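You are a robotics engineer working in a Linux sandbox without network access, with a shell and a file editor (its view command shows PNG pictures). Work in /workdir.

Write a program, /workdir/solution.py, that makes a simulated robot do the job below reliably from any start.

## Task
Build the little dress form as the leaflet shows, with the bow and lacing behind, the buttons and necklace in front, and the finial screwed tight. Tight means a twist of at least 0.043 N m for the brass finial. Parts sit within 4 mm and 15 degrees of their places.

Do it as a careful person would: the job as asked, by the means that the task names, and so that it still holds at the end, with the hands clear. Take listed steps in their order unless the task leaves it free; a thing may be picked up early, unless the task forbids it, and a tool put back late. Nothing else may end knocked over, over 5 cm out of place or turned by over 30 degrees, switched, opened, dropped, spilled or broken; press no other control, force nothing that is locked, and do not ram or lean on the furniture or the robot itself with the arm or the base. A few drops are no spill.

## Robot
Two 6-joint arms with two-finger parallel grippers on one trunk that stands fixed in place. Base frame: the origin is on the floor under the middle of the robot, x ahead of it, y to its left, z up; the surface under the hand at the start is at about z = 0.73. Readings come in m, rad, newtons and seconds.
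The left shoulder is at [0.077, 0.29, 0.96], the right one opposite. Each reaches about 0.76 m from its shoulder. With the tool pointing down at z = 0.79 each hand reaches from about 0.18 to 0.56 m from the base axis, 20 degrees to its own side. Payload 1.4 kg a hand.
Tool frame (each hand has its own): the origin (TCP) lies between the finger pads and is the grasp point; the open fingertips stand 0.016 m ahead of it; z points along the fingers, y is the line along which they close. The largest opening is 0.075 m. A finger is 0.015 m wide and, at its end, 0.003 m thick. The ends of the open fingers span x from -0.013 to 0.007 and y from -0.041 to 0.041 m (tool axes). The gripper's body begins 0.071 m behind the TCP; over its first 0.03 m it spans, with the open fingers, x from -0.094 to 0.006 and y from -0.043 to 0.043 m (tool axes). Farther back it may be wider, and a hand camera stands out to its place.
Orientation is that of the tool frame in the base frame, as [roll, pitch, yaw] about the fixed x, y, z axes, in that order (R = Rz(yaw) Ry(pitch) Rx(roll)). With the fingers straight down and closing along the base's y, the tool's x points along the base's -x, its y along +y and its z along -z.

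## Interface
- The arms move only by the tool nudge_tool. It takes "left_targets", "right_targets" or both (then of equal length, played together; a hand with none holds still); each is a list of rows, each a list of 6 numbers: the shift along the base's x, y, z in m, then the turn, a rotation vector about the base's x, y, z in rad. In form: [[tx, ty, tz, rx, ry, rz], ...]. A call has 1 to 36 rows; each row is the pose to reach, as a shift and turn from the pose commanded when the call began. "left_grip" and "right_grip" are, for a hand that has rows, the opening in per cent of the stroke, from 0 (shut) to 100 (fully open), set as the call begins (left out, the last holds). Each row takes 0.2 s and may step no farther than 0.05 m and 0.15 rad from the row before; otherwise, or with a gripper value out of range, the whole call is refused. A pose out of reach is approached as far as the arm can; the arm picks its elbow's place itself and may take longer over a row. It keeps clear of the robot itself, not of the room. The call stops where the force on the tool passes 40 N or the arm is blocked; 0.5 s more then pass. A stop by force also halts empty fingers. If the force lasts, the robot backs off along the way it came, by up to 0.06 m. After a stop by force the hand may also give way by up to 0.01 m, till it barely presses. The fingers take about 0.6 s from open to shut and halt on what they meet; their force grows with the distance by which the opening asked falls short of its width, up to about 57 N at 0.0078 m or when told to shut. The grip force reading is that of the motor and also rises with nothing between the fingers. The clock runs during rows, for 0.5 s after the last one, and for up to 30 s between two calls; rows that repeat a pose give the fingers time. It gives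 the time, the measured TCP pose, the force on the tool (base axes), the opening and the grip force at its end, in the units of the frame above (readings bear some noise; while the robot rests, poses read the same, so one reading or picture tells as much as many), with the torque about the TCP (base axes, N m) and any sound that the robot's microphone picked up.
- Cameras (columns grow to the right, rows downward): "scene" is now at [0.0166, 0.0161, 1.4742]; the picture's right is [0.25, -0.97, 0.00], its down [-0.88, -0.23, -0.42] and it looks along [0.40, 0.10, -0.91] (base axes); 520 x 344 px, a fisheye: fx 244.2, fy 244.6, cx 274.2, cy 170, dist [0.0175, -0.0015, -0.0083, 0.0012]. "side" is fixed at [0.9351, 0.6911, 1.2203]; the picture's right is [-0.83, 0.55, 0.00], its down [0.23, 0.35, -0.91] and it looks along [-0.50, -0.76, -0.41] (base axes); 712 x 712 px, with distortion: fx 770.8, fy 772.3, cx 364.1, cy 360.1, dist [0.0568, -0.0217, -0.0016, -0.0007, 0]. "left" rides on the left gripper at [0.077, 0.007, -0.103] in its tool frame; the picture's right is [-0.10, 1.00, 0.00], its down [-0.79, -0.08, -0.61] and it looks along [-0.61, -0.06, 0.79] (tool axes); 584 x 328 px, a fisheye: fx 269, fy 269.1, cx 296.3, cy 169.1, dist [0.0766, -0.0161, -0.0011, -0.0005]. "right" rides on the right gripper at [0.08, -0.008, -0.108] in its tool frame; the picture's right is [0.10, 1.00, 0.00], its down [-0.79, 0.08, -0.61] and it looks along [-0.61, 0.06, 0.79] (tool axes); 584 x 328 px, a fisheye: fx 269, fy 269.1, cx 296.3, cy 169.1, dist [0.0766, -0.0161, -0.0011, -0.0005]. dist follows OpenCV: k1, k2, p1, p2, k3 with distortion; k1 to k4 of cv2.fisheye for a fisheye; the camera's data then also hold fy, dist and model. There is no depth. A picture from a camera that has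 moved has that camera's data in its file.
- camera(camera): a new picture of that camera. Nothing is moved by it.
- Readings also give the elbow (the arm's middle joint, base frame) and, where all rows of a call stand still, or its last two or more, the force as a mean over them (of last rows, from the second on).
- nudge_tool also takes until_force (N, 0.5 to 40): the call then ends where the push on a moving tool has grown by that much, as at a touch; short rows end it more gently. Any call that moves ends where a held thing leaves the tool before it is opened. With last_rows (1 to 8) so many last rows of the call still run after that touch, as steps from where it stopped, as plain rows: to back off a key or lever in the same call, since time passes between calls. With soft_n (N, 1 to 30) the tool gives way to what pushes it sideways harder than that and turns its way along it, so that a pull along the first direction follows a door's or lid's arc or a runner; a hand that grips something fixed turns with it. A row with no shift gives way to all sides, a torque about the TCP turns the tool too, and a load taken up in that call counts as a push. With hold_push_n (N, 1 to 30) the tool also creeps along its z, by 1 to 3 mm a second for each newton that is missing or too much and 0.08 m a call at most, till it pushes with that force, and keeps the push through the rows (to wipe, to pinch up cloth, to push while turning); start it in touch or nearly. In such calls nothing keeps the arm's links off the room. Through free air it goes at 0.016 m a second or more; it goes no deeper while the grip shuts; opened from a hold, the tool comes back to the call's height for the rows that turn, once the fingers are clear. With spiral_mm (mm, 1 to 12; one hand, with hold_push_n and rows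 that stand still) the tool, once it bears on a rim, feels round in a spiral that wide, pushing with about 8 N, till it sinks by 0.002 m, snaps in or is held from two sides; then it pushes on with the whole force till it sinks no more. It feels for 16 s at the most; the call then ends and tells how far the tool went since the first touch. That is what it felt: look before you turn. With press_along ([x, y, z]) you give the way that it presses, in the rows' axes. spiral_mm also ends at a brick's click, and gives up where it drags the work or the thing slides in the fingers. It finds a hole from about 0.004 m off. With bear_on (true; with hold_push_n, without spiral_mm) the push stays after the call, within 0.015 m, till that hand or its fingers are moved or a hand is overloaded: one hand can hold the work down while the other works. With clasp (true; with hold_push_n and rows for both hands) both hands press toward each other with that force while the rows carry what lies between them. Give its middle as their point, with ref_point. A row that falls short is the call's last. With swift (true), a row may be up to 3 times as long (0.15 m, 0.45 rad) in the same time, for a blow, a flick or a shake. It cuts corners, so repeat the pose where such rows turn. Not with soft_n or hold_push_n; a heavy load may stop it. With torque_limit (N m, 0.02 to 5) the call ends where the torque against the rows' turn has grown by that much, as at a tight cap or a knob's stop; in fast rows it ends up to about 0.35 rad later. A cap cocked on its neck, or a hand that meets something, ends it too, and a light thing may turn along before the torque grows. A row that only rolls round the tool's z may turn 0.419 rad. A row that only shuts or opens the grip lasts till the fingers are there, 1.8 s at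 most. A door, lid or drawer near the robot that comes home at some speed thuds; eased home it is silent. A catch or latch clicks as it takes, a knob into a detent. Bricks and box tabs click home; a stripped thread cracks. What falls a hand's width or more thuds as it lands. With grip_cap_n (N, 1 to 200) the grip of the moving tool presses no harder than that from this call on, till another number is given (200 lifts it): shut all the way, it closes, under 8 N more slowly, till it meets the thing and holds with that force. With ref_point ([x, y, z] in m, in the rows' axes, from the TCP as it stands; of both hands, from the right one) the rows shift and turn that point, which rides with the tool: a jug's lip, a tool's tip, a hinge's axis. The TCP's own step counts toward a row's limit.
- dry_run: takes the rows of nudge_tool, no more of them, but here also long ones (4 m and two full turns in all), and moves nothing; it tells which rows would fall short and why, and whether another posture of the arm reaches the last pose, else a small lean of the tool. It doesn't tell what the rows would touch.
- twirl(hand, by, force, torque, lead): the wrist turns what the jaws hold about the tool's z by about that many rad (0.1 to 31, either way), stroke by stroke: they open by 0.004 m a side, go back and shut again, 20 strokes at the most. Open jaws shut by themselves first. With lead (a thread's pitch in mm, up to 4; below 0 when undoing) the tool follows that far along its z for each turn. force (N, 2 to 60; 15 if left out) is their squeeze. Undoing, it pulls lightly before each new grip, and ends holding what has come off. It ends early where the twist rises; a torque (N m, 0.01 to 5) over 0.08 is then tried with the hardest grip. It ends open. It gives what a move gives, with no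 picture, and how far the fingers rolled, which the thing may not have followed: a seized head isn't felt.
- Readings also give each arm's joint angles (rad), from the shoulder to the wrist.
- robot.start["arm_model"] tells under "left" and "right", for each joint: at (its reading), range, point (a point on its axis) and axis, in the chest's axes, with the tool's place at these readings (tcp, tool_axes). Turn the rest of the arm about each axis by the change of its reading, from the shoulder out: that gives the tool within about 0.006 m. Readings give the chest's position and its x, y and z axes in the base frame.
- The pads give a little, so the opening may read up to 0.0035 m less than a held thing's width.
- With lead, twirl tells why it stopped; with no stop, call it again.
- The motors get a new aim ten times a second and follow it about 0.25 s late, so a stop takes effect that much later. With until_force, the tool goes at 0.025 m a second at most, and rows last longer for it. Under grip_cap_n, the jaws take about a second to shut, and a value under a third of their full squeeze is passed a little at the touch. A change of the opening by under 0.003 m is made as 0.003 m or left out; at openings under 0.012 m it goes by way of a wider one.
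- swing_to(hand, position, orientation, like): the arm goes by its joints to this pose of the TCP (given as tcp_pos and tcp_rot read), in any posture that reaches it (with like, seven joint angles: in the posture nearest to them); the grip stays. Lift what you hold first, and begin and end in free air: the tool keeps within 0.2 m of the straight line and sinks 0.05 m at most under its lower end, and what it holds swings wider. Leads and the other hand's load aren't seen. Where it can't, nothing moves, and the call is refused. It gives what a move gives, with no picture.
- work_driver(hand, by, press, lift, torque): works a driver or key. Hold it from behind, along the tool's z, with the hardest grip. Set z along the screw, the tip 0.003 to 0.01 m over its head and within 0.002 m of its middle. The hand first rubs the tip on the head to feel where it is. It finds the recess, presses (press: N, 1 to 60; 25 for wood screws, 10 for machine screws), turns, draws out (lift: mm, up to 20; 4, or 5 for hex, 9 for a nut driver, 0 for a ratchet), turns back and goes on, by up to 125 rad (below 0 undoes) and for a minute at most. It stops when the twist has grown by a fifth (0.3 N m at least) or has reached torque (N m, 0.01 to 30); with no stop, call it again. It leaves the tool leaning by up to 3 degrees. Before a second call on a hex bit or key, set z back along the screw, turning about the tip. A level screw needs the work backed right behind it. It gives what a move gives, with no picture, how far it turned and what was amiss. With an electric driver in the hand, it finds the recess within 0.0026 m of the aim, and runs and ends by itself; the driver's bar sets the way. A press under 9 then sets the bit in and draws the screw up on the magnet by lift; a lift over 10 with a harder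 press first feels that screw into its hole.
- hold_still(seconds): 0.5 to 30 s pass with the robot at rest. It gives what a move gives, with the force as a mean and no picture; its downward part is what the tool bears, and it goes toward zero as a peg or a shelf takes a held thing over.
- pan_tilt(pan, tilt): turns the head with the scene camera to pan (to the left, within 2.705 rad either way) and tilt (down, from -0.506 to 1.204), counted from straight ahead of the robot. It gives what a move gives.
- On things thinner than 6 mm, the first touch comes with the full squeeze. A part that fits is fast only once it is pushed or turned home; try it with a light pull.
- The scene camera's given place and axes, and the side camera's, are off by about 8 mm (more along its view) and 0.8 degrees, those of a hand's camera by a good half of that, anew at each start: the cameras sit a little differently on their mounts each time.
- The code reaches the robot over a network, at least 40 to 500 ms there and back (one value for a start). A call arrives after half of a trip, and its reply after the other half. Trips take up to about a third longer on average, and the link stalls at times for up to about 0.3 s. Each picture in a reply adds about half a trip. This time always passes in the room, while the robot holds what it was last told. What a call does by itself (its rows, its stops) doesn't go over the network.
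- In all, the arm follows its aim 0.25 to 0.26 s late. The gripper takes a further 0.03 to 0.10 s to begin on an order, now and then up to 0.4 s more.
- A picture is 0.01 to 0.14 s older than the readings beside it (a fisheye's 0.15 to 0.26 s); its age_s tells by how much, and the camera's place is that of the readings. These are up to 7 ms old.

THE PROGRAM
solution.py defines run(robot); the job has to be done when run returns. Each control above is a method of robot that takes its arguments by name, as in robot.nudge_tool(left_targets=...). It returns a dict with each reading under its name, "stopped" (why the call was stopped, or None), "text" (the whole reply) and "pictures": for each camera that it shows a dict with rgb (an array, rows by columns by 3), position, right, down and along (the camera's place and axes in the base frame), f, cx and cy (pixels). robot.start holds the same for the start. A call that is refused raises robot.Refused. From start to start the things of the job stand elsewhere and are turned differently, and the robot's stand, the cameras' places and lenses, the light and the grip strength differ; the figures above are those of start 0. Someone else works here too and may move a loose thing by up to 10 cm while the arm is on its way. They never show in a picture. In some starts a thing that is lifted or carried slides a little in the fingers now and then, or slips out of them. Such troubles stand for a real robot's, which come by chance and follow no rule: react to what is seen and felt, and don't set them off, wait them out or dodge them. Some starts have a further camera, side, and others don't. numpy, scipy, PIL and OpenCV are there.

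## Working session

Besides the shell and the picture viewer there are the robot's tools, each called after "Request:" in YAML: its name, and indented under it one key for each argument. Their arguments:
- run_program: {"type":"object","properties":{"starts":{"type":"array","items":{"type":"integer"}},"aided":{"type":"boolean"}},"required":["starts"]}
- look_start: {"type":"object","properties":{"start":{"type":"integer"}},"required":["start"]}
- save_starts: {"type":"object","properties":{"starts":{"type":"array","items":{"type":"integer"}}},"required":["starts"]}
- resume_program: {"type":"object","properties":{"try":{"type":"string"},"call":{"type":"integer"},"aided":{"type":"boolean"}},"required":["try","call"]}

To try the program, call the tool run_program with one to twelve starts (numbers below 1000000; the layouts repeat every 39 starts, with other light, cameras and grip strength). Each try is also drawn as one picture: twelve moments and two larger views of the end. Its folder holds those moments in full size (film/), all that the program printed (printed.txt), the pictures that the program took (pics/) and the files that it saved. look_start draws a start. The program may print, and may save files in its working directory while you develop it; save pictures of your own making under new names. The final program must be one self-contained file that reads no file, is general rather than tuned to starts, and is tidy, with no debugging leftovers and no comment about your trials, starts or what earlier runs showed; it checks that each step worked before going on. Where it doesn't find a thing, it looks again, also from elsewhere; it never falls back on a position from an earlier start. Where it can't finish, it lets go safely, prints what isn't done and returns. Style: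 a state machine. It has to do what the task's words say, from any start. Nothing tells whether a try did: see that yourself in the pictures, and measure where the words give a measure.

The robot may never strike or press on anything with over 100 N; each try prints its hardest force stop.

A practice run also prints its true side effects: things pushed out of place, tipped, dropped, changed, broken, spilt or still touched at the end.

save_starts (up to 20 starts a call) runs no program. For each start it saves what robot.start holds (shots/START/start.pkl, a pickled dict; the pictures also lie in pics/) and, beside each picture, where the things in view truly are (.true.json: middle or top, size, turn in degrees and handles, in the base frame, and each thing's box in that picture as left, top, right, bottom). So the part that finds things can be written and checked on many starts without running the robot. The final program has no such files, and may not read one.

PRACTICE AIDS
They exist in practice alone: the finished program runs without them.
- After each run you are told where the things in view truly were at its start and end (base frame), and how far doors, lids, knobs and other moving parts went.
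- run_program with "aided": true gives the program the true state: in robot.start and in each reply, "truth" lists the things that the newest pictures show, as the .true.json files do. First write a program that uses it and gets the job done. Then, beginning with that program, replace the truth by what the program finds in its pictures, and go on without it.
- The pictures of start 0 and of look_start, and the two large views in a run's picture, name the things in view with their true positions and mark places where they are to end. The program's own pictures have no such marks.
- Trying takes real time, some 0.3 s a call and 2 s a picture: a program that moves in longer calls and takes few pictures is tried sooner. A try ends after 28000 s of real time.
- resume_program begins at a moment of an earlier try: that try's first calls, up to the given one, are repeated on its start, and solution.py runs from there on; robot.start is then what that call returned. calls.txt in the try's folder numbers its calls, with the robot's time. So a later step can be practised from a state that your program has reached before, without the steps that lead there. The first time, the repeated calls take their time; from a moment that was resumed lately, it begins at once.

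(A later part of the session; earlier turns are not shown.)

```bash
cd /workdir; ls; ls src dev; wc -l src/*; cat dev/build.sh; cat src/10_geometry.py src/20_kinematics.py
```

```text
__pycache__
ba0.py
ba1.py
core.py
dev
exp
fit0.py
kin0.py
kin1.py
mont.py
pics
runs
shots
solution.py
src
start0
tagged.py
tools_truth.py
vis0.py
dev:
build.sh
fitfinger.py
fitshape.py
t_arm.py
t_arm2.py
t_bias.py
t_box.py
t_cal.py
t_kin.py
t_track.py
util.py

src:
10_geometry.py
20_kinematics.py
30_shapes.py
32_tables.py
34_parts.py
40_belief.py
50_vision.py
  110 src/10_geometry.py
  117 src/20_kinematics.py
  132 src/30_shapes.py
   34 src/32_tables.py
   37 src/34_parts.py
  157 src/40_belief.py
  348 src/50_vision.py
  935 total
#!/bin/bash
cat /workdir/src/*.py > /workdir/core.py
"""Builds the little dress form with two arms and their hand cameras.

The program keeps one Gaussian belief over the errors of both arms and the poses of the
board and of all parts.  Every picture corrects it by the edges of the parts' known shapes.
A planner picks hand, grasp and path on that belief, and a state machine (class Builder)
takes the steps of the leaflet, checking each of them before it goes on.
"""
from collections import namedtuple

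import cv2
import numpy as np
from scipy import ndimage
from scipy.spatial.transform import Rotation

cv2.setNumThreads(1)

MM = 0.001
DEG = np.pi / 180
UP = np.array([0.0, 0.0, 1.0])


# ---------------------------------------------------------------------------------------
# Rigid motions.  A pose is a 4 x 4 matrix; all helpers take stacks of them, too.
# ---------------------------------------------------------------------------------------

def rot(vector):
    vector = np.array(vector, float)
    return Rotation.from_rotvec(vector.reshape(-1, 3)).as_matrix().reshape(vector.shape + (3,))


def rotvec(matrix):
    return Rotation.from_matrix(matrix.reshape(-1, 3, 3)).as_rotvec().reshape(matrix.shape[:-1])


def pose(turn=np.eye(3), place=(0.0, 0.0, 0.0)):
    turn, place = np.asarray(turn, float), np.asarray(place, float)
    result = np.zeros(np.broadcast_shapes(turn.shape[:-2], place.shape[:-1]) + (4, 4))
    result[..., :3, :3], result[..., :3, 3], result[..., 3, 3] = turn, place, 1.0
    return result


def spin(angle, axis=UP):
    """The pose that turns by angle about an axis through the origin."""
    return pose(rot(np.multiply.outer(angle, axis)))


def shift(vector):
    return pose(place=vector)


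def invert(frame):
    back = np.swapaxes(frame[..., :3, :3], -1, -2)
    return pose(back, -(back @ frame[..., :3, 3:])[..., 0])


def carry(frame, points):
    """Points given in a frame, in that frame's parent."""
    return points @ np.swapaxes(frame[..., :3, :3], -1, -2) + (
        frame[..., None, :3, 3] if frame.ndim > 2 else frame[:3, 3])


def nudged(frame, step):
    """A pose shifted by step[:3] and turned by step[3:] about its origin, in the parent's axes."""
    return pose(rot(step[..., 3:]) @ frame[..., :3, :3], frame[..., :3, 3] + step[..., :3])


def gap(start, end):
    """The step that nudges one pose into another."""
    turn = end[..., :3, :3] @ np.swapaxes(start[..., :3, :3], -1, -2)
    return np.concatenate([end[..., :3, 3] - start[..., :3, 3], rotvec(turn)], -1)


def length(vector):
    return np.sqrt(np.einsum("...i,...i->...", vector, vector))


def unit(vector):
    return vector / (length(vector)[..., None] + 1e-12)


def dot(a, b):
    return np.einsum("...i,...i->...", a, b)


def skew(v):
    return np.array([[0, -v[2], v[1]], [v[2], 0, -v[0]], [-v[1], v[0], 0]])


def wrap(angle, period=2 * np.pi):
    return (angle + period / 2) % period - period / 2


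def yaw_of(frame):
    return np.arctan2(frame[..., 1, 0] - frame[..., 0, 1], frame[..., 0, 0] + frame[..., 1, 1])


def lean_of(frame):
    return np.arccos(np.clip(frame[..., 2, 2], -1, 1))


def grid(*axes):
    """All combinations of the given values, as one flat array for each."""
    return [a.ravel() for a in np.meshgrid(*axes, indexing="ij")]


def tool_turn(heading, tilt):
    """The tool pointing down, swung by tilt toward heading, with its camera trailing behind."""
    return spin(heading) @ spin(-tilt, (0.0, 1.0, 0.0)) @ pose(np.diag([-1.0, 1.0, -1.0]))


# ---------------------------------------------------------------------------------------
# The arms' kinematics and bulk.
# ---------------------------------------------------------------------------------------

SIDE = {"left": 1, "right": -1}
JOINTS_READ = [0, 1, 3, 4, 5, 6]
JOINT_LOW = np.array([-1.9, -1.3, 0.42, -1.536, 0.035, -2.059])
JOINT_HIGH = np.array([1.9, 2.059, 2.95, 1.536, 3.107, 2.059])
UPPER_ARM, FOREARM, FOREARM_BEND = 0.264, np.hypot(0.245, 0.06), np.arctan2(0.06, 0.245)
SHOULDER_OUT, WRIST_LINK = 0.02, 0.074
WRIST_IN_TOOL = np.array([-0.044, 0.0, -0.1663])
LINK_WEIGHTS = 9.81 * np.array([0.0, 1.47, 0.98, 0.47, 0.4, 0.7])
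STROKE = 0.075

Chain = namedtuple("Chain", "tool pivots axes")


def arm_base(side):
    return np.array([0.06, 0.3 * side, 0.96])


def forward(side, q):
    """The tool's pose and each joint's pivot and axis at the joint angles q."""
    cos, sin = np.cos, np.sin
    q1, q2, q3, q4, q5, q6 = np.moveaxis(np.asarray(q, float)[..., None], -2, 0)
    out = np.concatenate([cos(q1), -side * sin(q1), 0 * q1], -1)
    across = np.concatenate([side * sin(q1), cos(q1), 0 * q1], -1)
    shoulder = arm_base(side) + SHOULDER_OUT * out
    elbow = shoulder + UPPER_ARM * (sin(q2) * out + cos(q2) * UP)
    slope = q2 + q3 - FOREARM_BEND
    knuckle = elbow + FOREARM * (sin(slope) * out + cos(slope) * UP)
    pitch = q2 + q3 + q4
    link, hinge = sin(pitch) * out + cos(pitch) * UP, cos(pitch) * out - sin(pitch) * UP
    wrist = knuckle + WRIST_LINK * link
    z = sin(q5) * link - side * cos(q5) * across
    flank = sin(q5) * across + side * cos(q5) * link
    x, y = cos(q6) * hinge - side * sin(q6) * flank, cos(q6) * flank + side * sin(q6) * hinge
    turn = np.stack([x, y, z], -1)
    pivots = np.stack([arm_base(side) + 0 * out, shoulder, elbow, knuckle, wrist, wrist], -2)
    axes = np.stack([-side * UP + 0 * out, across, across, across, -side * hinge, -side * z], -2)
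    return Chain(pose(turn, wrist - turn @ WRIST_IN_TOOL), pivots, axes)


def inverse(side, tool):
    """The joint angles that reach a tool pose; NaN where it is too far."""
    x, z = tool[..., :3, 0], tool[..., :3, 2]
    wrist = tool[..., :3, 3] + tool[..., :3, :3] @ WRIST_IN_TOOL - arm_base(side)
    out = unit(wrist * [1, 1, 0])
    across = np.cross(UP, out)
    sideways = dot(z, across)
    link = unit(z - sideways[..., None] * across)
    knuckle = wrist - WRIST_LINK * link
    reach, height = dot(knuckle, out) - SHOULDER_OUT, knuckle[..., 2]
    fold = (reach**2 + height**2 - UPPER_ARM**2 - FOREARM**2) / (2 * UPPER_ARM * FOREARM)
    fold = np.where(abs(fold) < 1, np.arccos(np.clip(fold, -1, 1)), np.nan)
    q2 = np.arctan2(reach, height) - np.arctan2(FOREARM * np.sin(fold),
                                                UPPER_ARM + FOREARM * np.cos(fold))
    q3 = fold + FOREARM_BEND
    pitch = np.arctan2(dot(link, out), link[..., 2]) % (2 * np.pi)
    hinge = np.cross(across, link)
    roll = np.arctan2(dot(x, np.cross(z, hinge)), dot(x, hinge))
    return np.stack([-side * np.arctan2(out[..., 1], out[..., 0]), q2, q3, pitch - q2 - q3,
                     np.pi / 2 + side * np.arcsin(np.clip(sideways, -1, 1)), -side * roll], -1)


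def joint_room(q):
    """How far the nearest joint is from the end of its range; below zero out of reach."""
    return np.nan_to_num(np.minimum(q - JOINT_LOW, JOINT_HIGH - q).min(-1), nan=-1.0)


def gravity_torques(chain):
    pivots, ahead = chain.pivots, chain.tool[..., None, :3, 2]
    centres = np.concatenate([(pivots[..., :4, :] + pivots[..., 1:5, :]) / 2,
                              pivots[..., 4:, :] + [[0.02], [0.08]] * ahead], -2)
    moments = np.flip(np.cumsum(np.flip(centres * LINK_WEIGHTS[:, None], -2), -2), -2)
    borne = np.cumsum(LINK_WEIGHTS[::-1])[::-1]
    return dot(chain.axes, np.cross(moments - pivots * borne[:, None], -UP))


def camera_mount(side):
    along, right = np.array([-0.6095, -0.0595 * side, 0.7905]), np.array([-0.0975 * side, 0.9953, 0])
    turn = rot(rotvec(np.stack([right, np.cross(along, right), along], -1)))
    return pose(turn, [0.0798, 0.0078 * side, -0.108])


# Balls (x, y, z, radius in mm, tool frame) that fill a shut finger and the rest of the hand.
FINGER_BALLS = MM * np.array([
    (4.5, 1.5, 14.5, 1.5), (-3, 1.5, 14.5, 1.5), (4, 2.2, 6, 2.5), (-10, 2.2, 6, 2.5),
    (3, 3, -4, 4), (-8, 3, -4, 4), (-18, 3, -4, 4), (1, 4.5, -16, 6), (-13, 4.5, -16, 6),
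    (-27, 4.5, -16, 6), (-2, 8, -30, 10), (-21, 8, -30, 10), (-39, 8, -30, 10),
    (-5, 12, -45, 14), (-30, 12, -45, 14), (-55, 12, -45, 14),
    (-7, 13, -63, 16), (-32, 13, -63, 16), (-57, 13, -63, 16), (-80, 13, -63, 16)])
HAND_BALLS = MM * np.array(
    [(x, y, -84, 21) for x in (-8, -44, -80) for y in (-33, 0, 33)]
    + [(-44, 0, -112, 35), (-44, 0, -142, 36), (-44, 0, -172, 42), (-82, 0, -106, 21),
       (5, 0, -118, 11), (26, 0, -116, 11), (47, 0, -114, 11), (66, 0, -112, 14),
       (84, 0, -112, 25)])


def hand_balls(width):
    finger = FINGER_BALLS + [0, width / 2, 0, 0]
    return np.vstack([finger, finger * [1, -1, 1, 1], HAND_BALLS])


def arm_balls(side, q, riders):
    """Centres and radii of balls round the arm's links and of those that ride on its tool."""
    chain = forward(side, q)
    _, shoulder, elbow, knuckle, wrist, _ = np.moveaxis(chain.pivots, -2, 0)
    hinge = side * chain.axes[..., 4, :]
    crook = elbow + 0.06 * np.cross(unit(knuckle - elbow), chain.axes[..., 2, :])
    links = [wrist + 0.052 * hinge, knuckle + 0.03 * hinge, knuckle, elbow]
    links += [crook + share * (knuckle - crook) for share in (0.1, 0.35, 0.6, 0.8)]
    links += [shoulder + share * (elbow - shoulder) for share in (0.5, 0.75)]
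    radii = np.r_[riders[:, 3], 0.042, 0.04, 0.045, 0.055, [0.046] * 6]
    return np.concatenate([carry(chain.tool, riders[:, :3]), np.stack(links, -2)], -2), radii
```

```bash
cd /workdir; cat src/30_shapes.py src/32_tables.py src/34_parts.py
```

```text
# ---------------------------------------------------------------------------------------
# The shapes of the parts, as far as pictures show their edges.  Sizes are given in mm.
# A part's origin is the middle of its underside; its z points up and its y to the back.
# ---------------------------------------------------------------------------------------

OUTLINE, CREASE, WIRE, RIM = range(4)
Contour = namedtuple("Contour", "points normals spacing kind")


def spread_along(start, end, step):
    count = max(1, int(round(length(end - start) / step)))
    return start + (np.arange(count)[:, None] + 0.5) / count * (end - start), (end - start) / count


class Shape:
    """An elliptic loft, rows of (z, half width, half depth, middle's y), with further edges."""

    def __init__(self, rows=None):
        self.edges = np.zeros((0, 13))
        self.rows = self.skin = None
        if rows is not None:
            self._loft(MM * np.array([r if len(r) == 4 else (r[0], r[1], r[1], 0) for r in rows]))

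    def _add(self, points, step, one, other, kind=OUTLINE):
        """Edge samples, each with its length along the edge and the normals on either side."""
        columns = np.broadcast_arrays(points, step, one, other)
        block = np.concatenate(columns, -1).reshape(-1, 12)
        self.edges = np.vstack([self.edges, np.c_[block, np.full(len(block), kind)]])

    def _loft(self, rows):
        self.rows = rows
        count = 4 * int(6 + rows[:, 1].max() / (2.5 * MM))
        angle = np.arange(count)[:, None] * 2 * np.pi / count
        circle, onward = np.c_[np.cos(angle), np.sin(angle)], np.c_[-np.sin(angle), np.cos(angle)]
        rings = [np.c_[circle * (a, b) + (0, y), np.full(count, z)] for z, a, b, y in rows]
        steps = [np.c_[onward * (a, b), np.zeros(count)] * 2 * np.pi / count for _, a, b, _ in rows]
        bands = [unit(np.cross(steps[i] + steps[i + 1], rings[i + 1] - rings[i]))
                 for i in range(len(rows) - 1)]
        for ring, step, below, above in zip(rings, steps, [-UP] + bands, bands + [UP]):
            self._add(ring, step, below, above)
        skin = []
        for low, high, normal in zip(rings, rings[1:], bands):
            pieces = max(1, int(round(length(high - low).mean() / (1.5 * MM))))
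            skin += [np.c_[low + (k + 0.5) / pieces * (high - low), (high - low) / pieces, normal]
                     for k in range(pieces)]
        self.skin = np.array(skin)

    def with_line(self, corners, outward, facing, kind=OUTLINE, step=2.0):
        """The edge of a thin sheet that faces one way and ends toward outward."""
        corners, facing = MM * np.array(corners, float), np.array(facing, float)
        for start, end in zip(corners, corners[1:]):
            side = 1e-3 * np.array(outward, float)
            self._add(*spread_along(start, end, step * MM), side + facing, side - facing, kind)
        return self

    def with_peg(self, base, half, rise, chamfer):
        """A square peg with a chamfered top."""
        base, half, rise, chamfer = MM * np.array([base, half, rise, chamfer])
        self.rows = np.vstack([self.rows, [(z, half, half, 0) for z in (base + 1e-5, base + rise)]])
        for out in np.array([(1, 0, 0), (0, 1, 0), (-1, 0, 0), (0, -1, 0)], float):
            along, bevel = np.cross(UP, out), unit(out + UP)
            corner, shoulder = half * (out + along), (base + rise - chamfer) * UP
            self._add(*spread_along(corner + base * UP, corner + shoulder, 1.5 * MM), out, along)
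            for size, level, one, other in ((half, shoulder, out, bevel),
                                            (half - chamfer, (base + rise) * UP, bevel, UP)):
                ends = size * (out - along) + level, size * (out + along) + level
                self._add(*spread_along(*ends, 1.5 * MM), one, other)
        return self

    def with_cage(self, low, high, tape):
        """Two wire rings (radius, z), four spokes, and eight tapes (two radii, two z, width)."""
        angle = np.arange(128)[:, None] * np.pi / 64
        out = np.c_[np.cos(angle), np.sin(angle), 0 * angle]
        along = np.cross(UP, out)
        clear = abs(wrap(angle[:, 0], np.pi / 4)) > 0.07
        for radius, z in MM * np.array([low, high]):
            self._add((radius * out + z * UP)[clear], (along * radius * np.pi / 64)[clear],
                      UP, -UP, WIRE)
        for i in range(0, 128, 16):
            if i % 32 == 0:
                ends = np.outer([14, high[0] - 4], out[i]) + low[1] * UP
                self.with_line(ends, along[i], UP, WIRE, 3.0)
            ends = np.outer(tape[:2], out[i]) + np.outer(tape[2:4], UP)
            half = tape[4] / 2 * along[i]
            self.with_line(ends + half, along[i], out[i], step=3.5)
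            self.with_line(ends - half, -along[i], out[i], step=3.5)
            self.with_line([ends[1] - half, ends[1] + half], UP, out[i], step=5.0)
        return self

    def contour(self, eye):
        """The edges that face an eye: points, normals across the view, lengths and kinds."""
        points, step, one, other = (self.edges[:, i:i + 3] for i in (0, 3, 6, 9))
        kind, view = self.edges[:, 12].astype(int), unit(eye - points)
        first, second = dot(one, view), dot(other, view)
        crease = (np.minimum(first, second) > 0.15) & (dot(one, other) < 0.6)
        shown = (first * second < 0) | crease
        normals = unit(np.cross(step, view))
        normals *= np.sign(dot(normals, one + other) + 1e-12)[:, None]
        found = [a[shown] for a in (points, normals, step, np.where(crease, CREASE, kind))]
        if self.skin is not None:
            facing = dot(self.skin[..., 6:], eye - self.skin[..., :3])
            i, j = np.nonzero(facing * np.roll(facing, -1, 1) < 0)
            k = (j + 1) % facing.shape[1]
            share = (facing[i, j] / (facing[i, j] - facing[i, k]))[:, None]
            limb = self.skin[i, j] * (1 - share) + self.skin[i, k] * share
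            more = limb[:, :3], unit(limb[:, 6:]), limb[:, 3:6], np.full(len(i), OUTLINE)
            found = [np.concatenate(pair) for pair in zip(found, more)]
        across = length(np.cross(found[2], unit(eye - found[0])))
        return Contour(found[0], found[1], across, found[3])

    def holds(self, points, inset=0.0):
        """Which points lie inside the loft."""
        z = points[..., 2]
        a, b, y = (np.interp(z, self.rows[:, 0], self.rows[:, i]) for i in (1, 2, 3))
        a, b = np.maximum(a - inset, 1e-6), np.maximum(b - inset, 1e-6)
        inside = (points[..., 0] / a) ** 2 + ((points[..., 1] - y) / b) ** 2 < 1
        return inside & (z > self.rows[0, 0] + inset) & (z < self.rows[-1, 0] - inset)

    def hides(self, points, eye):
        """Which points the loft hides from an eye."""
        middle = self.rows[-1, 0] / 2 * UP
        size = np.hypot(self.rows[:, 1].max(), middle[2])
        view = unit(eye - points)
        nearest = dot(middle - points, view)
        near = (length(points + nearest[:, None] * view - middle) < size) & (nearest > -size)
        start = np.maximum(nearest[near] - size, 1.5 * MM)[:, None]
        along = start + (nearest[near, None] + size - start) * np.linspace(0, 1, 16)
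        near[near] = self.holds(points[near, None] + along[..., None] * view[near, None],
                                0.3 * MM).any(1)
        return near


PEG = (4.5, 11.0, 1.5)
PEG_RISE = PEG[1] * MM
WIRE_RADIUS = 1.4 * MM
HUB = [(0, 10.35), (22, 10.35)]
LOFTS = {
    "foot": [(0, 46.7), (5.8, 46.9), (9.7, 35), (13, 17.5), (16, 13.5)],
    "column": [(0, 12.9), (2.3, 12.9), (5.3, 11.1), (13.6, 10.7), (18.8, 13.3), (22.4, 11.2),
               (26.8, 10.1), (29.3, 11.8), (30, 11.8)],
    "large hoop": HUB,
    "middle hoop": HUB,
    "small hoop": HUB,
    "hip": [(0, 28.2, 22.3, 2.8), (5.4, 29.1, 23.9, 3.2), (13.5, 27.3, 22.2, 2.8),
            (21.7, 22.7, 17.8, 1.1), (28, 19.1, 14.6, 0.4)],
    "corset": [(0, 18.9, 14.5, 0.3), (8.8, 16.8, 13, 1.1), (20.9, 20.3, 15.8, -0.1),
               (32, 23.8, 18.9, -2.6)],
    "bust": [(0, 23.7, 18.8, -2.2), (4.9, 24.1, 20, -3.1), (12.6, 25.5, 18.4, -1.7),
             (19.3, 27.7, 16.1, -0.4), (24.8, 28.4, 13.6, 0.3), (31.2, 17.3, 11.3, 0.3),
             (34, 9.7, 10.3, 0.1)],
    "neck": [(0, 10.6), (6.3, 10.1), (12.8, 10.5), (15.2, 11.4), (18, 11.3), (18.1, 2.8),
             (24.7, 2.8), (26.3, 1.9)],
    "finial": [(0, 8.75), (10.2, 8.75), (10.4, 4.9), (13.9, 8), (17.8, 6.9), (22, 1.6)],
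}
CAGES = {
    "large hoop": ((65.3, 2.7), (60.3, 13.2), (68.7, 58.2, 0.6, 21.6, 6.5)),
    "middle hoop": ((54.2, 2.7), (48.7, 13.2), (57.4, 46.1, 0.6, 21.6, 6.5)),
    "small hoop": ((42.1, 2.7), (35, 13.2), (46.1, 31.2, 0.6, 21.6, 6.5)),
}
# The pad's edge and the back edge of each shut finger, from the tip on, in the tool frame.
FINGER_EDGES = {
    1: ([(5, 0.3, 16.2), (-5.5, 0.3, 17), (-17.3, 0.1, 3), (-35.3, 1.3, -16.9)],
        [(5.8, 2.7, 15.9), (5.6, 5.4, 2), (5.7, 7.8, -11.4), (5.7, 17.2, -33.7)]),
    -1: ([(4.9, 0.3, 15.9), (-5.1, 0.3, 15.6), (-18, 0.3, 1.6), (-35.3, 1.4, -17.7)],
         [(5.8, 2.7, 16), (5.8, 5.2, 2.1), (5.9, 7.5, -11.3), (6.1, 15, -30.3)]),
}
BOARD_TOP, BOARD_THICKNESS = 0.739, 0.009
BOARD_HALF, BAIZE_HALF = np.array([0.43, 0.165]), np.array([0.42, 0.155])

ORDER = list(LOFTS)
HEIGHT = {name: MM * (18 if name == "neck" else rows[-1][0]) for name, rows in LOFTS.items()}
RADIUS = {name: MM * (CAGES[name][2][0] if name in CAGES else max(row[1] for row in rows))
          for name, rows in LOFTS.items()}


def part_shape(name):
    shape = Shape(LOFTS[name])
    if name not in ("neck", "finial"):
        shape.with_peg(HEIGHT[name] / MM, *PEG)
    return shape.with_cage(*CAGES[name]) if name in CAGES else shape


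def board_shape():
    shape = Shape()
    for out in np.array([(1, 0, 0), (0, 1, 0), (-1, 0, 0), (0, -1, 0)]):
        half, along = np.r_[BAIZE_HALF, 0] / MM, np.cross(UP, out)
        shape.with_line([out * half + way * along * (half - 12) for way in (-1, 1)], out, UP, RIM, 8.0)
    return shape


def finger_shape(width):
    shape = Shape()
    for side, edges in FINGER_EDGES.items():
        pad, back = (np.add(edge, (0, width / MM / 2, 0)) * (1, side, 1) for edge in edges)
        shape.with_line(pad, (0, -side, 0), (0.6, 0, -0.8))
        shape.with_line(back, (0, side, 0), (0.6, 0, -0.8))
        shape.with_line([pad[0], back[0]], (0.8, 0, 0.6), (0.6, 0, -0.8), step=1.0)
    return shape


SHAPES = {name: part_shape(name) for name in ORDER} | {"board": board_shape()}
```

```bash
cd /workdir; cat src/40_belief.py src/50_vision.py
```

```text
# ---------------------------------------------------------------------------------------
# The belief: a Kalman filter over the arms' errors and a tree of poses.
# ---------------------------------------------------------------------------------------

Posture = namedtuple("Posture", "q sense width")

# An arm's errors: for each joint an offset, a sag for each N m, its play and what is left
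# over and changes with each move; then a shift of the whole arm.
ARM_MEAN = DEG * np.r_[np.zeros(6), 0, 0.03, 0.09, 0.2, 0.1, 0, np.full(6, 0.06), np.zeros(9)]
ARM_SIGMA = np.r_[DEG * np.array([0.7, 0.7, 0.7, 2.7, 2.7, 2.7, 0, 0.02, 0.04, 0.12, 0.15, 0]),
                  np.full(6, 0.07 * DEG), DEG * np.array([0.12, 0.13, 0.12, 0.16, 0.18, 0.2]),
                  np.full(3, 0.012)]
SLACK = slice(18, 24)


def sigmas(across, up, lean, yaw):
    """The uncertainty of a pose, from mm and degrees."""
    return np.array([across * MM, across * MM, up * MM, lean * DEG, lean * DEG, yaw * DEG])


class Belief:
    """Named values with one joint covariance.  A pose is kept in its parent's frame."""

    def __init__(self):
        self.value, self.parent, self.slot, self.posture = {}, {}, {}, {}
        self.cov = np.zeros((0, 0))
        for hand, side in SIDE.items():
            self.put(hand, ARM_MEAN, ARM_SIGMA)
            self.put(hand + " camera", camera_mount(side), sigmas(3.7, 4.7, 0.45, 0.4), hand)

    def copy(self):
        twin = object.__new__(Belief)
        twin.__dict__ = {key: item.copy() for key, item in self.__dict__.items()}
        return twin

    def restore(self, earlier):
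        self.__dict__ = earlier.copy().__dict__

    def put(self, name, value, sigma, parent=None):
        """Sets a value anew, forgetting all that was known of it."""
        if name not in self.slot:
            self.slot[name] = slice(len(self.cov), len(self.cov) + len(sigma))
            self.cov = np.pad(self.cov, (0, len(sigma)))
        own = self.slot[name]
        self.value[name], self.parent[name] = value, parent
        self.cov[own] = self.cov[:, own] = 0
        self.cov[own, own] = np.diag(np.square(sigma))

    def forget(self, name):
        self.value.pop(name, None)
        self.parent.pop(name, None)

    def parts(self):
        return [name for name in ORDER if name in self.value]

    def root(self, name):
        """The lowest part of those that a part is built on."""
        return self.root(self.parent[name]) if self.parent[name] in ORDER else name

    def held(self, hand):
        return next((name for name in self.parts() if self.parent[name] == hand), None)

    def correct(self, step):
        for name, value in self.value.items():
            own = step[self.slot[name]]
            self.value[name] = value + own if name in SIDE else nudged(value, own)

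    def move_arm(self, hand, posture):
        """Takes over new readings; the joints' slack changes the more, the farther they went."""
        went = abs(posture.q - self.posture[hand].q) if hand in self.posture else np.ones(6)
        kept = np.exp(-went / 0.05)
        slack = np.arange(len(self.cov))[self.slot[hand]][SLACK]
        self.cov[slack] *= kept[:, None]
        self.cov[:, slack] *= kept
        self.cov[slack, slack] += (1 - kept**2) * ARM_SIGMA[SLACK] ** 2
        self.value[hand] = self.value[hand].copy()
        self.value[hand][SLACK] *= kept
        self.posture[hand] = posture

    def shake_arm(self, hand, factor):
        """Allows for the joints lying so many times farther off their readings than usual."""
        slack = np.arange(len(self.cov))[self.slot[hand]][SLACK]
        self.cov[slack, slack] += (factor * ARM_SIGMA[SLACK]) ** 2

    def joint_terms(self, hand, q, sense):
        """What each of an arm's four kinds of joint error is multiplied by."""
        torques = gravity_torques(forward(SIDE[hand], q))
        return np.stack([np.ones_like(q), torques, -sense * np.ones_like(q), np.ones_like(q)], -2)

    def joint_error(self, hand, q, sense):
        return (self.joint_terms(hand, q, sense) * self.value[hand][:24].reshape(4, 6)).sum(-2)

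    def joints(self, hand):
        """The arm's true joint angles."""
        q, sense, _ = self.posture[hand]
        return q + self.joint_error(hand, q, sense)

    def arm_shift(self, hand):
        return self.value[hand][24:]

    def solve(self, hand, tool):
        """The true joint angles that bring the tool to a pose."""
        return inverse(SIDE[hand], shift(-self.arm_shift(hand)) @ tool)

    def place(self, name):
        """The pose of a thing, or of a hand's tool, in the base frame."""
        if name is None:
            return np.eye(4)
        if name in SIDE:
            return shift(self.arm_shift(name)) @ forward(SIDE[name], self.joints(name)).tool
        return self.place(self.parent[name]) @ self.value[name]

    def motion(self, name):
        """How a thing moves (about the base's origin) with each number of the belief."""
        if name is None:
            return np.zeros((6, len(self.cov)))
        result = self.motion(self.parent[name])
        if name in SIDE:
            chain = forward(SIDE[name], self.joints(name))
            joints = np.c_[np.cross(chain.pivots + self.arm_shift(name), chain.axes), chain.axes].T
            terms = self.joint_terms(name, *self.posture[name][:2])
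            result[:, self.slot[name]] = np.hstack([joints * term for term in terms] + [np.eye(6, 3)])
        else:
            result[:, self.slot[name]] = self._own_motion(name)
        return result

    def _own_motion(self, name):
        above = self.place(self.parent[name])
        turn, origin = above[:3, :3], carry(above, self.value[name][:3, 3])
        return np.block([[turn, skew(origin) @ turn], [np.zeros((3, 3)), turn]])

    def hand_over(self, name, parent):
        """Lets a thing, where it is now, ride on another one."""
        relative = self.motion(name) - self.motion(parent)
        self.value[name] = invert(self.place(parent)) @ self.place(name)
        self.parent[name] = parent
        change = np.eye(len(self.cov))
        change[self.slot[name]] = np.linalg.solve(self._own_motion(name), relative)
        self.cov = change @ self.cov @ change.T

    def loosen(self, name, sigma, about=None):
        """Allows for a thing having moved in its parent's frame, turning about a point there."""
        lever = np.zeros(3) if about is None else about - self.value[name][:3, 3]
        effect = np.block([[np.eye(3), skew(lever)], [np.zeros((3, 3)), np.eye(3)]]) * sigma
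        self.cov[self.slot[name], self.slot[name]] += effect @ effect.T

    def pin(self, name, value, sigma):
        """Takes in that a thing has this pose in its parent's frame, as surely as sigma says."""
        own = self.slot[name]
        gain = self.cov[:, own] @ np.linalg.inv(self.cov[own, own] + np.diag(np.square(sigma)))
        self.correct(gain @ gap(self.value[name], value))
        self.cov = self.cov - gain @ self.cov[own]

    def doubt(self, name):
        return np.sqrt(np.diag(self.cov)[self.slot[name]])


# ---------------------------------------------------------------------------------------
# Pictures, and how their edges correct the belief.
# ---------------------------------------------------------------------------------------

class Lens:
    """A fisheye lens."""

    def __init__(self, picture):
        self.focal = np.array([picture["f"], picture["fy"]])
        self.centre = np.array([picture["cx"], picture["cy"]])
        self.size = np.array(picture["rgb"].shape[1::-1])
        self.bend = np.r_[picture["dist"][::-1], 1.0]

    def pixels(self, points):
        aside = np.hypot(points[..., 0], points[..., 1]) + 1e-9
        angle = np.minimum(np.arctan2(aside, points[..., 2]), 1.4)
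        scale = angle * np.polyval(self.bend, angle**2) / aside
        return points[..., :2] * scale[..., None] * self.focal + self.centre

    def rays(self, pixels):
        flat = (pixels - self.centre) / self.focal
        angle = bent = length(flat) + 1e-9
        for _ in range(8):
            angle = bent / np.polyval(self.bend, np.minimum(angle, 1.4) ** 2)
        return np.concatenate([flat * (np.sin(angle) / bent)[..., None], np.cos(angle)[..., None]], -1)

    def shows(self, pixels, border=4):
        inside = ((pixels > border) & (pixels < self.size - 1 - border)).all(-1)
        return inside & (length(pixels - self.centre) < 1.08 * self.focal[0] - border)


def sample(image, pixels, method=cv2.INTER_LINEAR):
    """An image's values at pixels of any leading shape."""
    flat = pixels.reshape(-1, 2).astype(np.float32)
    padded = np.resize(flat, (len(flat) // 512 + 1, 512, 2))
    values = cv2.remap(image, padded, None, method, borderMode=cv2.BORDER_REPLICATE)
    return values.reshape((-1,) + image.shape[2:])[:len(flat)].reshape(pixels.shape[:-1] + image.shape[2:])


def hand_outline(width):
    """Corners (tool frame) of the convex pieces of a hand that its own camera sees."""
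    root = [(6, 0, -70), (6, 26, -70), (6, 26, -52), (-2, 26, -39), (-60, 0, -45)]
    pieces = [MM * np.array([(8, y, z) for y in (-58, 0, 58) for z in (-66, -100)])]
    for side, (pad, back) in FINGER_EDGES.items():
        for piece in (pad + back[:3], pad[2:] + back[2:] + root):
            pieces.append((MM * np.array(piece) + (0, width / 2, 0)) * (1, side, 1))
    return pieces


class View:
    """One picture, with the arms' readings at that time."""

    def __init__(self, source, picture, postures):
        self.hand = source if source in SIDE else None
        self.camera = source + " camera"
        self.rgb, self.lens, self.postures = picture["rgb"], Lens(picture), dict(postures)
        self.frame = self.covered = self.balls = None

    def aim(self, belief):
        """Works out where the camera was and what the robot itself hides."""
        self.frame = belief.place(self.camera)
        self.covered = np.zeros(self.rgb.shape[:2], np.uint8)
        if self.hand:
            to_camera = invert(belief.value[self.camera])
            for piece in hand_outline(self.postures[self.hand].width):
                corners = self.lens.pixels(carry(to_camera, piece))
                cv2.fillConvexPoly(self.covered, cv2.convexHull(corners.round().astype(np.int32)), 1)
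            self.covered = cv2.dilate(self.covered, np.ones((7, 7), np.uint8))
        self.balls = np.vstack([placed_balls(belief, hand) for hand in SIDE if hand != self.hand])

    def pixels(self, points):
        return self.lens.pixels(carry(invert(self.frame), points))

    def sees(self, points):
        """Which points are in the picture and not behind the robot."""
        pixels, eye = self.pixels(points), self.frame[:3, 3]
        free = self.lens.shows(pixels) & (sample(self.covered, pixels, cv2.INTER_NEAREST) == 0)
        free[free] = ~behind_balls(points[free], eye, self.balls) & ~behind_chest(points[free], eye)
        return free


def placed_balls(belief, hand):
    centres, radii = arm_balls(SIDE[hand], belief.joints(hand), hand_balls(belief.posture[hand].width))
    return np.c_[centres + belief.arm_shift(hand), radii]


def behind_balls(points, eye, balls):
    rays, centres = points - eye, balls[:, :3] - eye
    along = unit(rays) @ centres.T
    aside = dot(centres, centres) - along**2
    return ((aside < (balls[:, 3] + 2 * MM) ** 2) & (along > 0) & (along < length(rays)[:, None])).any(1)


CHEST_MIDDLE, CHEST_HALF = np.array([0.035, 0.0, 0.825]), np.array([0.125, 0.43, 0.032])


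def behind_chest(points, eye):
    ends = (CHEST_MIDDLE + np.outer([-1, 1], CHEST_HALF + 0.01) - eye)[:, None] / (points - eye + 1e-9)
    enter, leave = ends.min(0).max(-1), ends.max(0).min(-1)
    return (enter < leave) & (enter < 1) & (leave > 0)


class Trace:
    """A thing's visible contour in a view, and the edges found across it."""

    def __init__(self, view, belief, name, frame=None):
        self.name, self.own = name, name == view.hand
        self.frame = belief.place(name) if frame is None else frame
        shape = finger_shape(view.postures[name].width) if self.own else SHAPES[name]
        eye = view.frame[:3, 3]
        own_eye = carry(invert(self.frame), eye)
        contour = shape.contour(own_eye)
        points = carry(self.frame, contour.points)
        scale = view.lens.focal[0] / length(points - eye)
        shown = np.diff(np.floor(np.cumsum(contour.spacing * scale / 2.5)), prepend=-1) > 0
        self.whole = shown.sum()
        if not self.own:
            shown[shown] = view.sees(points[shown])
        if shape.rows is not None and shown.any():
            shown[shown] = ~shape.hides(contour.points[shown], own_eye)
        self.index = np.flatnonzero(shown)
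        self.points, self.kind, self.scale = points[shown], contour.kind[shown], scale[shown]
        self.normals = contour.normals[shown] @ self.frame[:3, :3].T
        self.pixels = view.pixels(self.points)
        along = view.pixels(self.points + 1e-4 * np.cross(self.normals, unit(eye - self.points)))
        outward = (view.pixels(self.points + 1e-4 * self.normals) - self.pixels) / 1e-4
        self.across = unit(along - self.pixels)[:, ::-1] * (1, -1)
        gain = dot(self.across, outward)
        self.across *= np.sign(gain)[:, None]
        push = self.normals * abs(gain)[:, None]
        self.slopes = np.c_[push, np.cross(self.points - self.frame[:3, 3], push), self.kind == OUTLINE]
        self.offsets = self.strength = self.motion = None

    def __len__(self):
        return len(self.points)

    def keep(self, chosen):
        for field in ("index", "points", "kind", "scale", "normals", "pixels", "across", "slopes"):
            setattr(self, field, getattr(self, field)[chosen])

    def drop_hidden(self, view, frames):
        for name, frame in frames.items():
            if name != self.name and len(self):
                back = invert(frame)
                self.keep(~SHAPES[name].hides(carry(back, self.points), carry(back, view.frame[:3, 3])))

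    def link(self, belief, camera_motion):
        """Notes how the thing moves before the camera with each number of the belief."""
        self.motion = belief.motion(self.name) - camera_motion
        self.motion[:3] -= skew(self.frame[:3, 3]) @ self.motion[3:]

    def spread(self, cov):
        """By how many pixels the contour may be off."""
        slopes = self.slopes[:, :6]
        return np.sqrt(dot(slopes @ (self.motion @ cov @ self.motion.T), slopes).mean())

    def measure(self, image, reach):
        """Finds the four strongest edges across each point, within reach pixels."""
        half = np.maximum(WIRE_RADIUS * self.scale, 1.0)
        extra = 3 + (min(half.max(), 8) if WIRE in self.kind else 0)
        steps = np.arange(-round(2 * (reach + extra)), round(2 * (reach + extra)) + 1) / 2
        line = self.pixels[:, None] + steps[:, None] * self.across[:, None]
        aside = self.across[:, None, ::-1] * (1, -1)
        colours = sum(sample(image, line + k * aside, cv2.INTER_CUBIC) for k in (-1, 0, 1)).clip(0) / 3
        response = edge_response(colours)
        if RIM in self.kind:
            response = rim_response(colours, response, reach)
        if WIRE in self.kind:
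            wires = self.kind == WIRE
            response[wires] = wire_response(colours[wires], half[wires])
        peaks = (response > np.roll(response, 1, 1)) & (response >= np.roll(response, -1, 1))
        peaks = np.where(peaks & (abs(steps) <= reach), response, 0)
        best, row = np.argsort(-peaks, 1)[:, :4].clip(1, len(steps) - 2), np.arange(len(self))[:, None]
        before, top, after = (response[row, best + k] for k in (-1, 0, 1))
        between = (before - after) / (2 * np.minimum(before - 2 * top + after, -1e-9))
        self.offsets = steps[best] + between.clip(-0.5, 0.5) / 2
        self.strength = peaks[row, best].clip(0, 1) ** 2

    def match(self, step, sigma):
        """Each point's offset to its edge and how well it matches, after a step of the belief."""
        return match(self.offsets, self.strength, self.slopes[:, :6] @ (self.motion @ step), sigma)

    def evidence(self, step, sigma):
        """Information matrix and vector on the belief, allowing for faults of the shape."""
        offsets, weights = self.match(step, sigma)
        weights = weights * np.where(self.kind == CREASE, 0.4, 1) / (0.7 * sigma) ** 2
        matrix, vector = self.slopes.T @ (self.slopes * weights[:, None]), self.slopes.T @ (weights * offsets)
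        blur = 0.1 * MM + 0.12 / self.scale.mean()
        turn = blur / max(length(self.points - self.frame[:3, 3]).mean(), 0.02)
        soften = np.linalg.inv(np.eye(7) + matrix * np.r_[[blur] * 3, [turn] * 3, 0.35] ** 2)
        return self.motion.T @ (soften @ matrix)[:6, :6] @ self.motion, self.motion.T @ (soften @ vector)[:6]

    def support(self, step):
        """The share of the outline that lies on edges of the picture."""
        firm = self.kind != CREASE
        return self.match(step, 0.8)[1][firm].sum() / 0.87 / max(firm.sum(), 1)


def smooth(profiles, sigma, order=0):
    return ndimage.gaussian_filter1d(profiles, sigma, axis=1, order=order, mode="nearest")


def edge_response(colours):
    """Contrast along colour profiles with two samples a pixel; 1 is a clear edge."""
    light = (colours / 255) ** 1.9
    return 9 * length(smooth(light, 1.5, 1)) / (smooth(light.mean(-1), 6) + 0.012)


def rim_response(colours, contrast, reach):
    """Like edge_response, but only for a step from the teal baize out to the wooden rim."""
    logs = np.log(colours + 12)
    warming = 20 * smooth(logs[..., 0] - logs[..., 1:].mean(-1), 2, 1)
    if reach > 5:
        return warming
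    red = (colours[..., 0] / 255) ** 1.65
    return 8 * smooth(red, 1.5, 1) / (smooth(red, 6) + 0.01) * (smooth(warming, 3) > 0.2)


def wire_response(colours, half):
    """How much each place looks like the middle of a brass wire that is 2 * half pixels wide."""
    yellow = (colours[..., 0] - 0.9 * colours[..., 2]) / (smooth(colours.mean(-1), 8) + 15)
    slope = smooth(yellow, 1.5, 1)
    places, half = np.arange(slope.shape[1]), np.round(2 * half[:, None]).astype(int)
    rise, fall = (np.take_along_axis(slope, (places + way * half).clip(0, places[-1]), 1) for way in (-1, 1))
    return 25 * np.sqrt(rise.clip(0) * (-fall).clip(0))


def match(offsets, strength, expected, sigma):
    """Picks, softly, among each point's edges those near where they are expected."""
    liking = strength * np.exp(-0.5 * ((offsets - expected[..., None]) / sigma) ** 2)
    total = liking.sum(-1)
    return (liking * offsets).sum(-1) / (total + 1e-12), total / (total + 0.15)


def best_start(traces, cov, widths):
    """The step of the belief that fits best, out of many fits from random beginnings."""
    stride = 1 + sum(map(len, traces)) // 350
    slopes = np.vstack([trace.slopes[:, :6] @ trace.motion for trace in traces])[::stride]
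    offsets = np.vstack([trace.offsets for trace in traces])[::stride]
    strength = np.vstack([trace.strength for trace in traces])[::stride]
    variances, axes = np.linalg.eigh(cov)
    root = axes * np.sqrt(variances.clip(0))
    basis = root @ np.linalg.svd(slopes @ root, full_matrices=False)[2][:10].T
    effect = slopes @ basis
    tries = np.random.default_rng(0).normal(size=(48, basis.shape[1])) * np.linspace(0, 1.5, 48)[:, None]
    for width in widths:
        found, weights = match(offsets, strength, tries @ effect.T, width)
        weighted = effect.T * weights[:, None] * stride / (2 * width) ** 2
        tries = np.linalg.solve(np.eye(basis.shape[1]) + weighted @ effect, weighted @ found[..., None])[..., 0]
    fit = match(offsets, strength, tries @ effect.T, widths[-1])[1].sum(1) * stride
    return basis @ tries[np.argmax(0.5 * fit - 0.5 * dot(tries, tries))]


Sighting = namedtuple("Sighting", "support points share")
SUPPORT_NEEDED = 0.5


def traces_of(belief, view, names):
    view.aim(belief)
    frames, camera_motion = {name: belief.place(name) for name in belief.parts()}, belief.motion(view.camera)
    traces = [Trace(view, belief, name) for name in names]
    for trace in traces:
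        trace.drop_hidden(view, frames)
        trace.link(belief, camera_motion)
    return [trace for trace in traces if len(trace) >= 8]


def fit_edges(belief, view, image, names):
    """One Kalman update by the edges of some things.  Those that don't show are left out."""
    before, prior = belief.copy(), belief.cov
    cov, moved, seen = prior, np.zeros(len(prior)), {}

    def solve(traces, step, width):
        matrix, vector = np.zeros_like(prior), np.zeros(len(prior))
        for trace in traces:
            more_matrix, more_vector = trace.evidence(step, width)
            matrix, vector = matrix + more_matrix, vector + more_vector
        weight = np.eye(len(prior)) + prior @ matrix
        return np.linalg.solve(weight, prior @ vector - moved), weight

    for rounds_left in (3, 2, 1, 0):
        traces = traces_of(belief, view, names)
        if not traces:
            break
        spreads = [trace.spread(cov) for trace in traces]
        for trace, spread in zip(traces, spreads):
            trace.measure(image, min(3.5 * spread + 2.5, 70))
        spread, step = max(spreads), np.zeros(len(prior))
        width = max(spread / 7, 0.7)
        if spread > 1.2:
            step = best_start(traces, cov, np.geomspace(max(0.6 * spread, width), width, 6))
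        for factor in (1.5, 1.2, 1.0):
            step, weight = solve(traces, step, factor * width)
        last = rounds_left == 0 or (rounds_left < 3 and spread < 1.5)
        if last:
            seen = {t.name: Sighting(t.support(step), len(t), len(t) / t.whole) for t in traces}
            traces = [trace for trace in traces if seen[trace.name].support > SUPPORT_NEEDED]
            if not traces:
                break
            step, weight = solve(traces, step, width)
        belief.correct(step)
        moved, cov = moved + step, np.linalg.solve(weight, prior)
        if last:
            belief.cov = (cov + cov.T) / 2
            return seen
    belief.restore(before)
    return seen


def mean_support(seen):
    points = sum(sighting.points for sighting in seen.values())
    return sum(sighting.support * sighting.points for sighting in seen.values()) / max(points, 1)


def track(belief, view, skip=()):
    """Corrects the belief by a view.  Returns how well each thing was seen where it should be.

    The hand's own fingers come first, then the board with all that is known to stand on it,
    which tells where the camera is, and then each thing whose place is in doubt.
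    """
    for hand, posture in view.postures.items():
        belief.move_arm(hand, posture)
    image, seen = view.rgb.astype(np.float32), {}
    if view.hand and view.postures[view.hand].width > 0.025:
        seen |= fit_edges(belief, view, image, [view.hand])
    families, board_motion = {}, belief.motion("board")
    firm = ["board"]
    for trace in traces_of(belief, view, [name for name in belief.parts() if name not in skip]):
        trace.link(belief, board_motion)
        root = belief.root(trace.name)
        if belief.parent[root] == "board" and trace.spread(belief.cov) < 2:
            firm.append(trace.name)
        else:
            families.setdefault(root, []).append(trace.name)
    shaken = belief.copy()
    found = fit_edges(belief, view, image, firm)
    if view.hand and found and mean_support(found) < 0.6:
        shaken.shake_arm(view.hand, 5)
        again = fit_edges(shaken, view, image, firm)
        if mean_support(again) > max(mean_support(found) + 0.15, 0.6):
            belief.restore(shaken)
            found = again
    for names in families.values():
        found |= fit_edges(belief, view, image, names)
    view.aim(belief)
    return seen | found
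```

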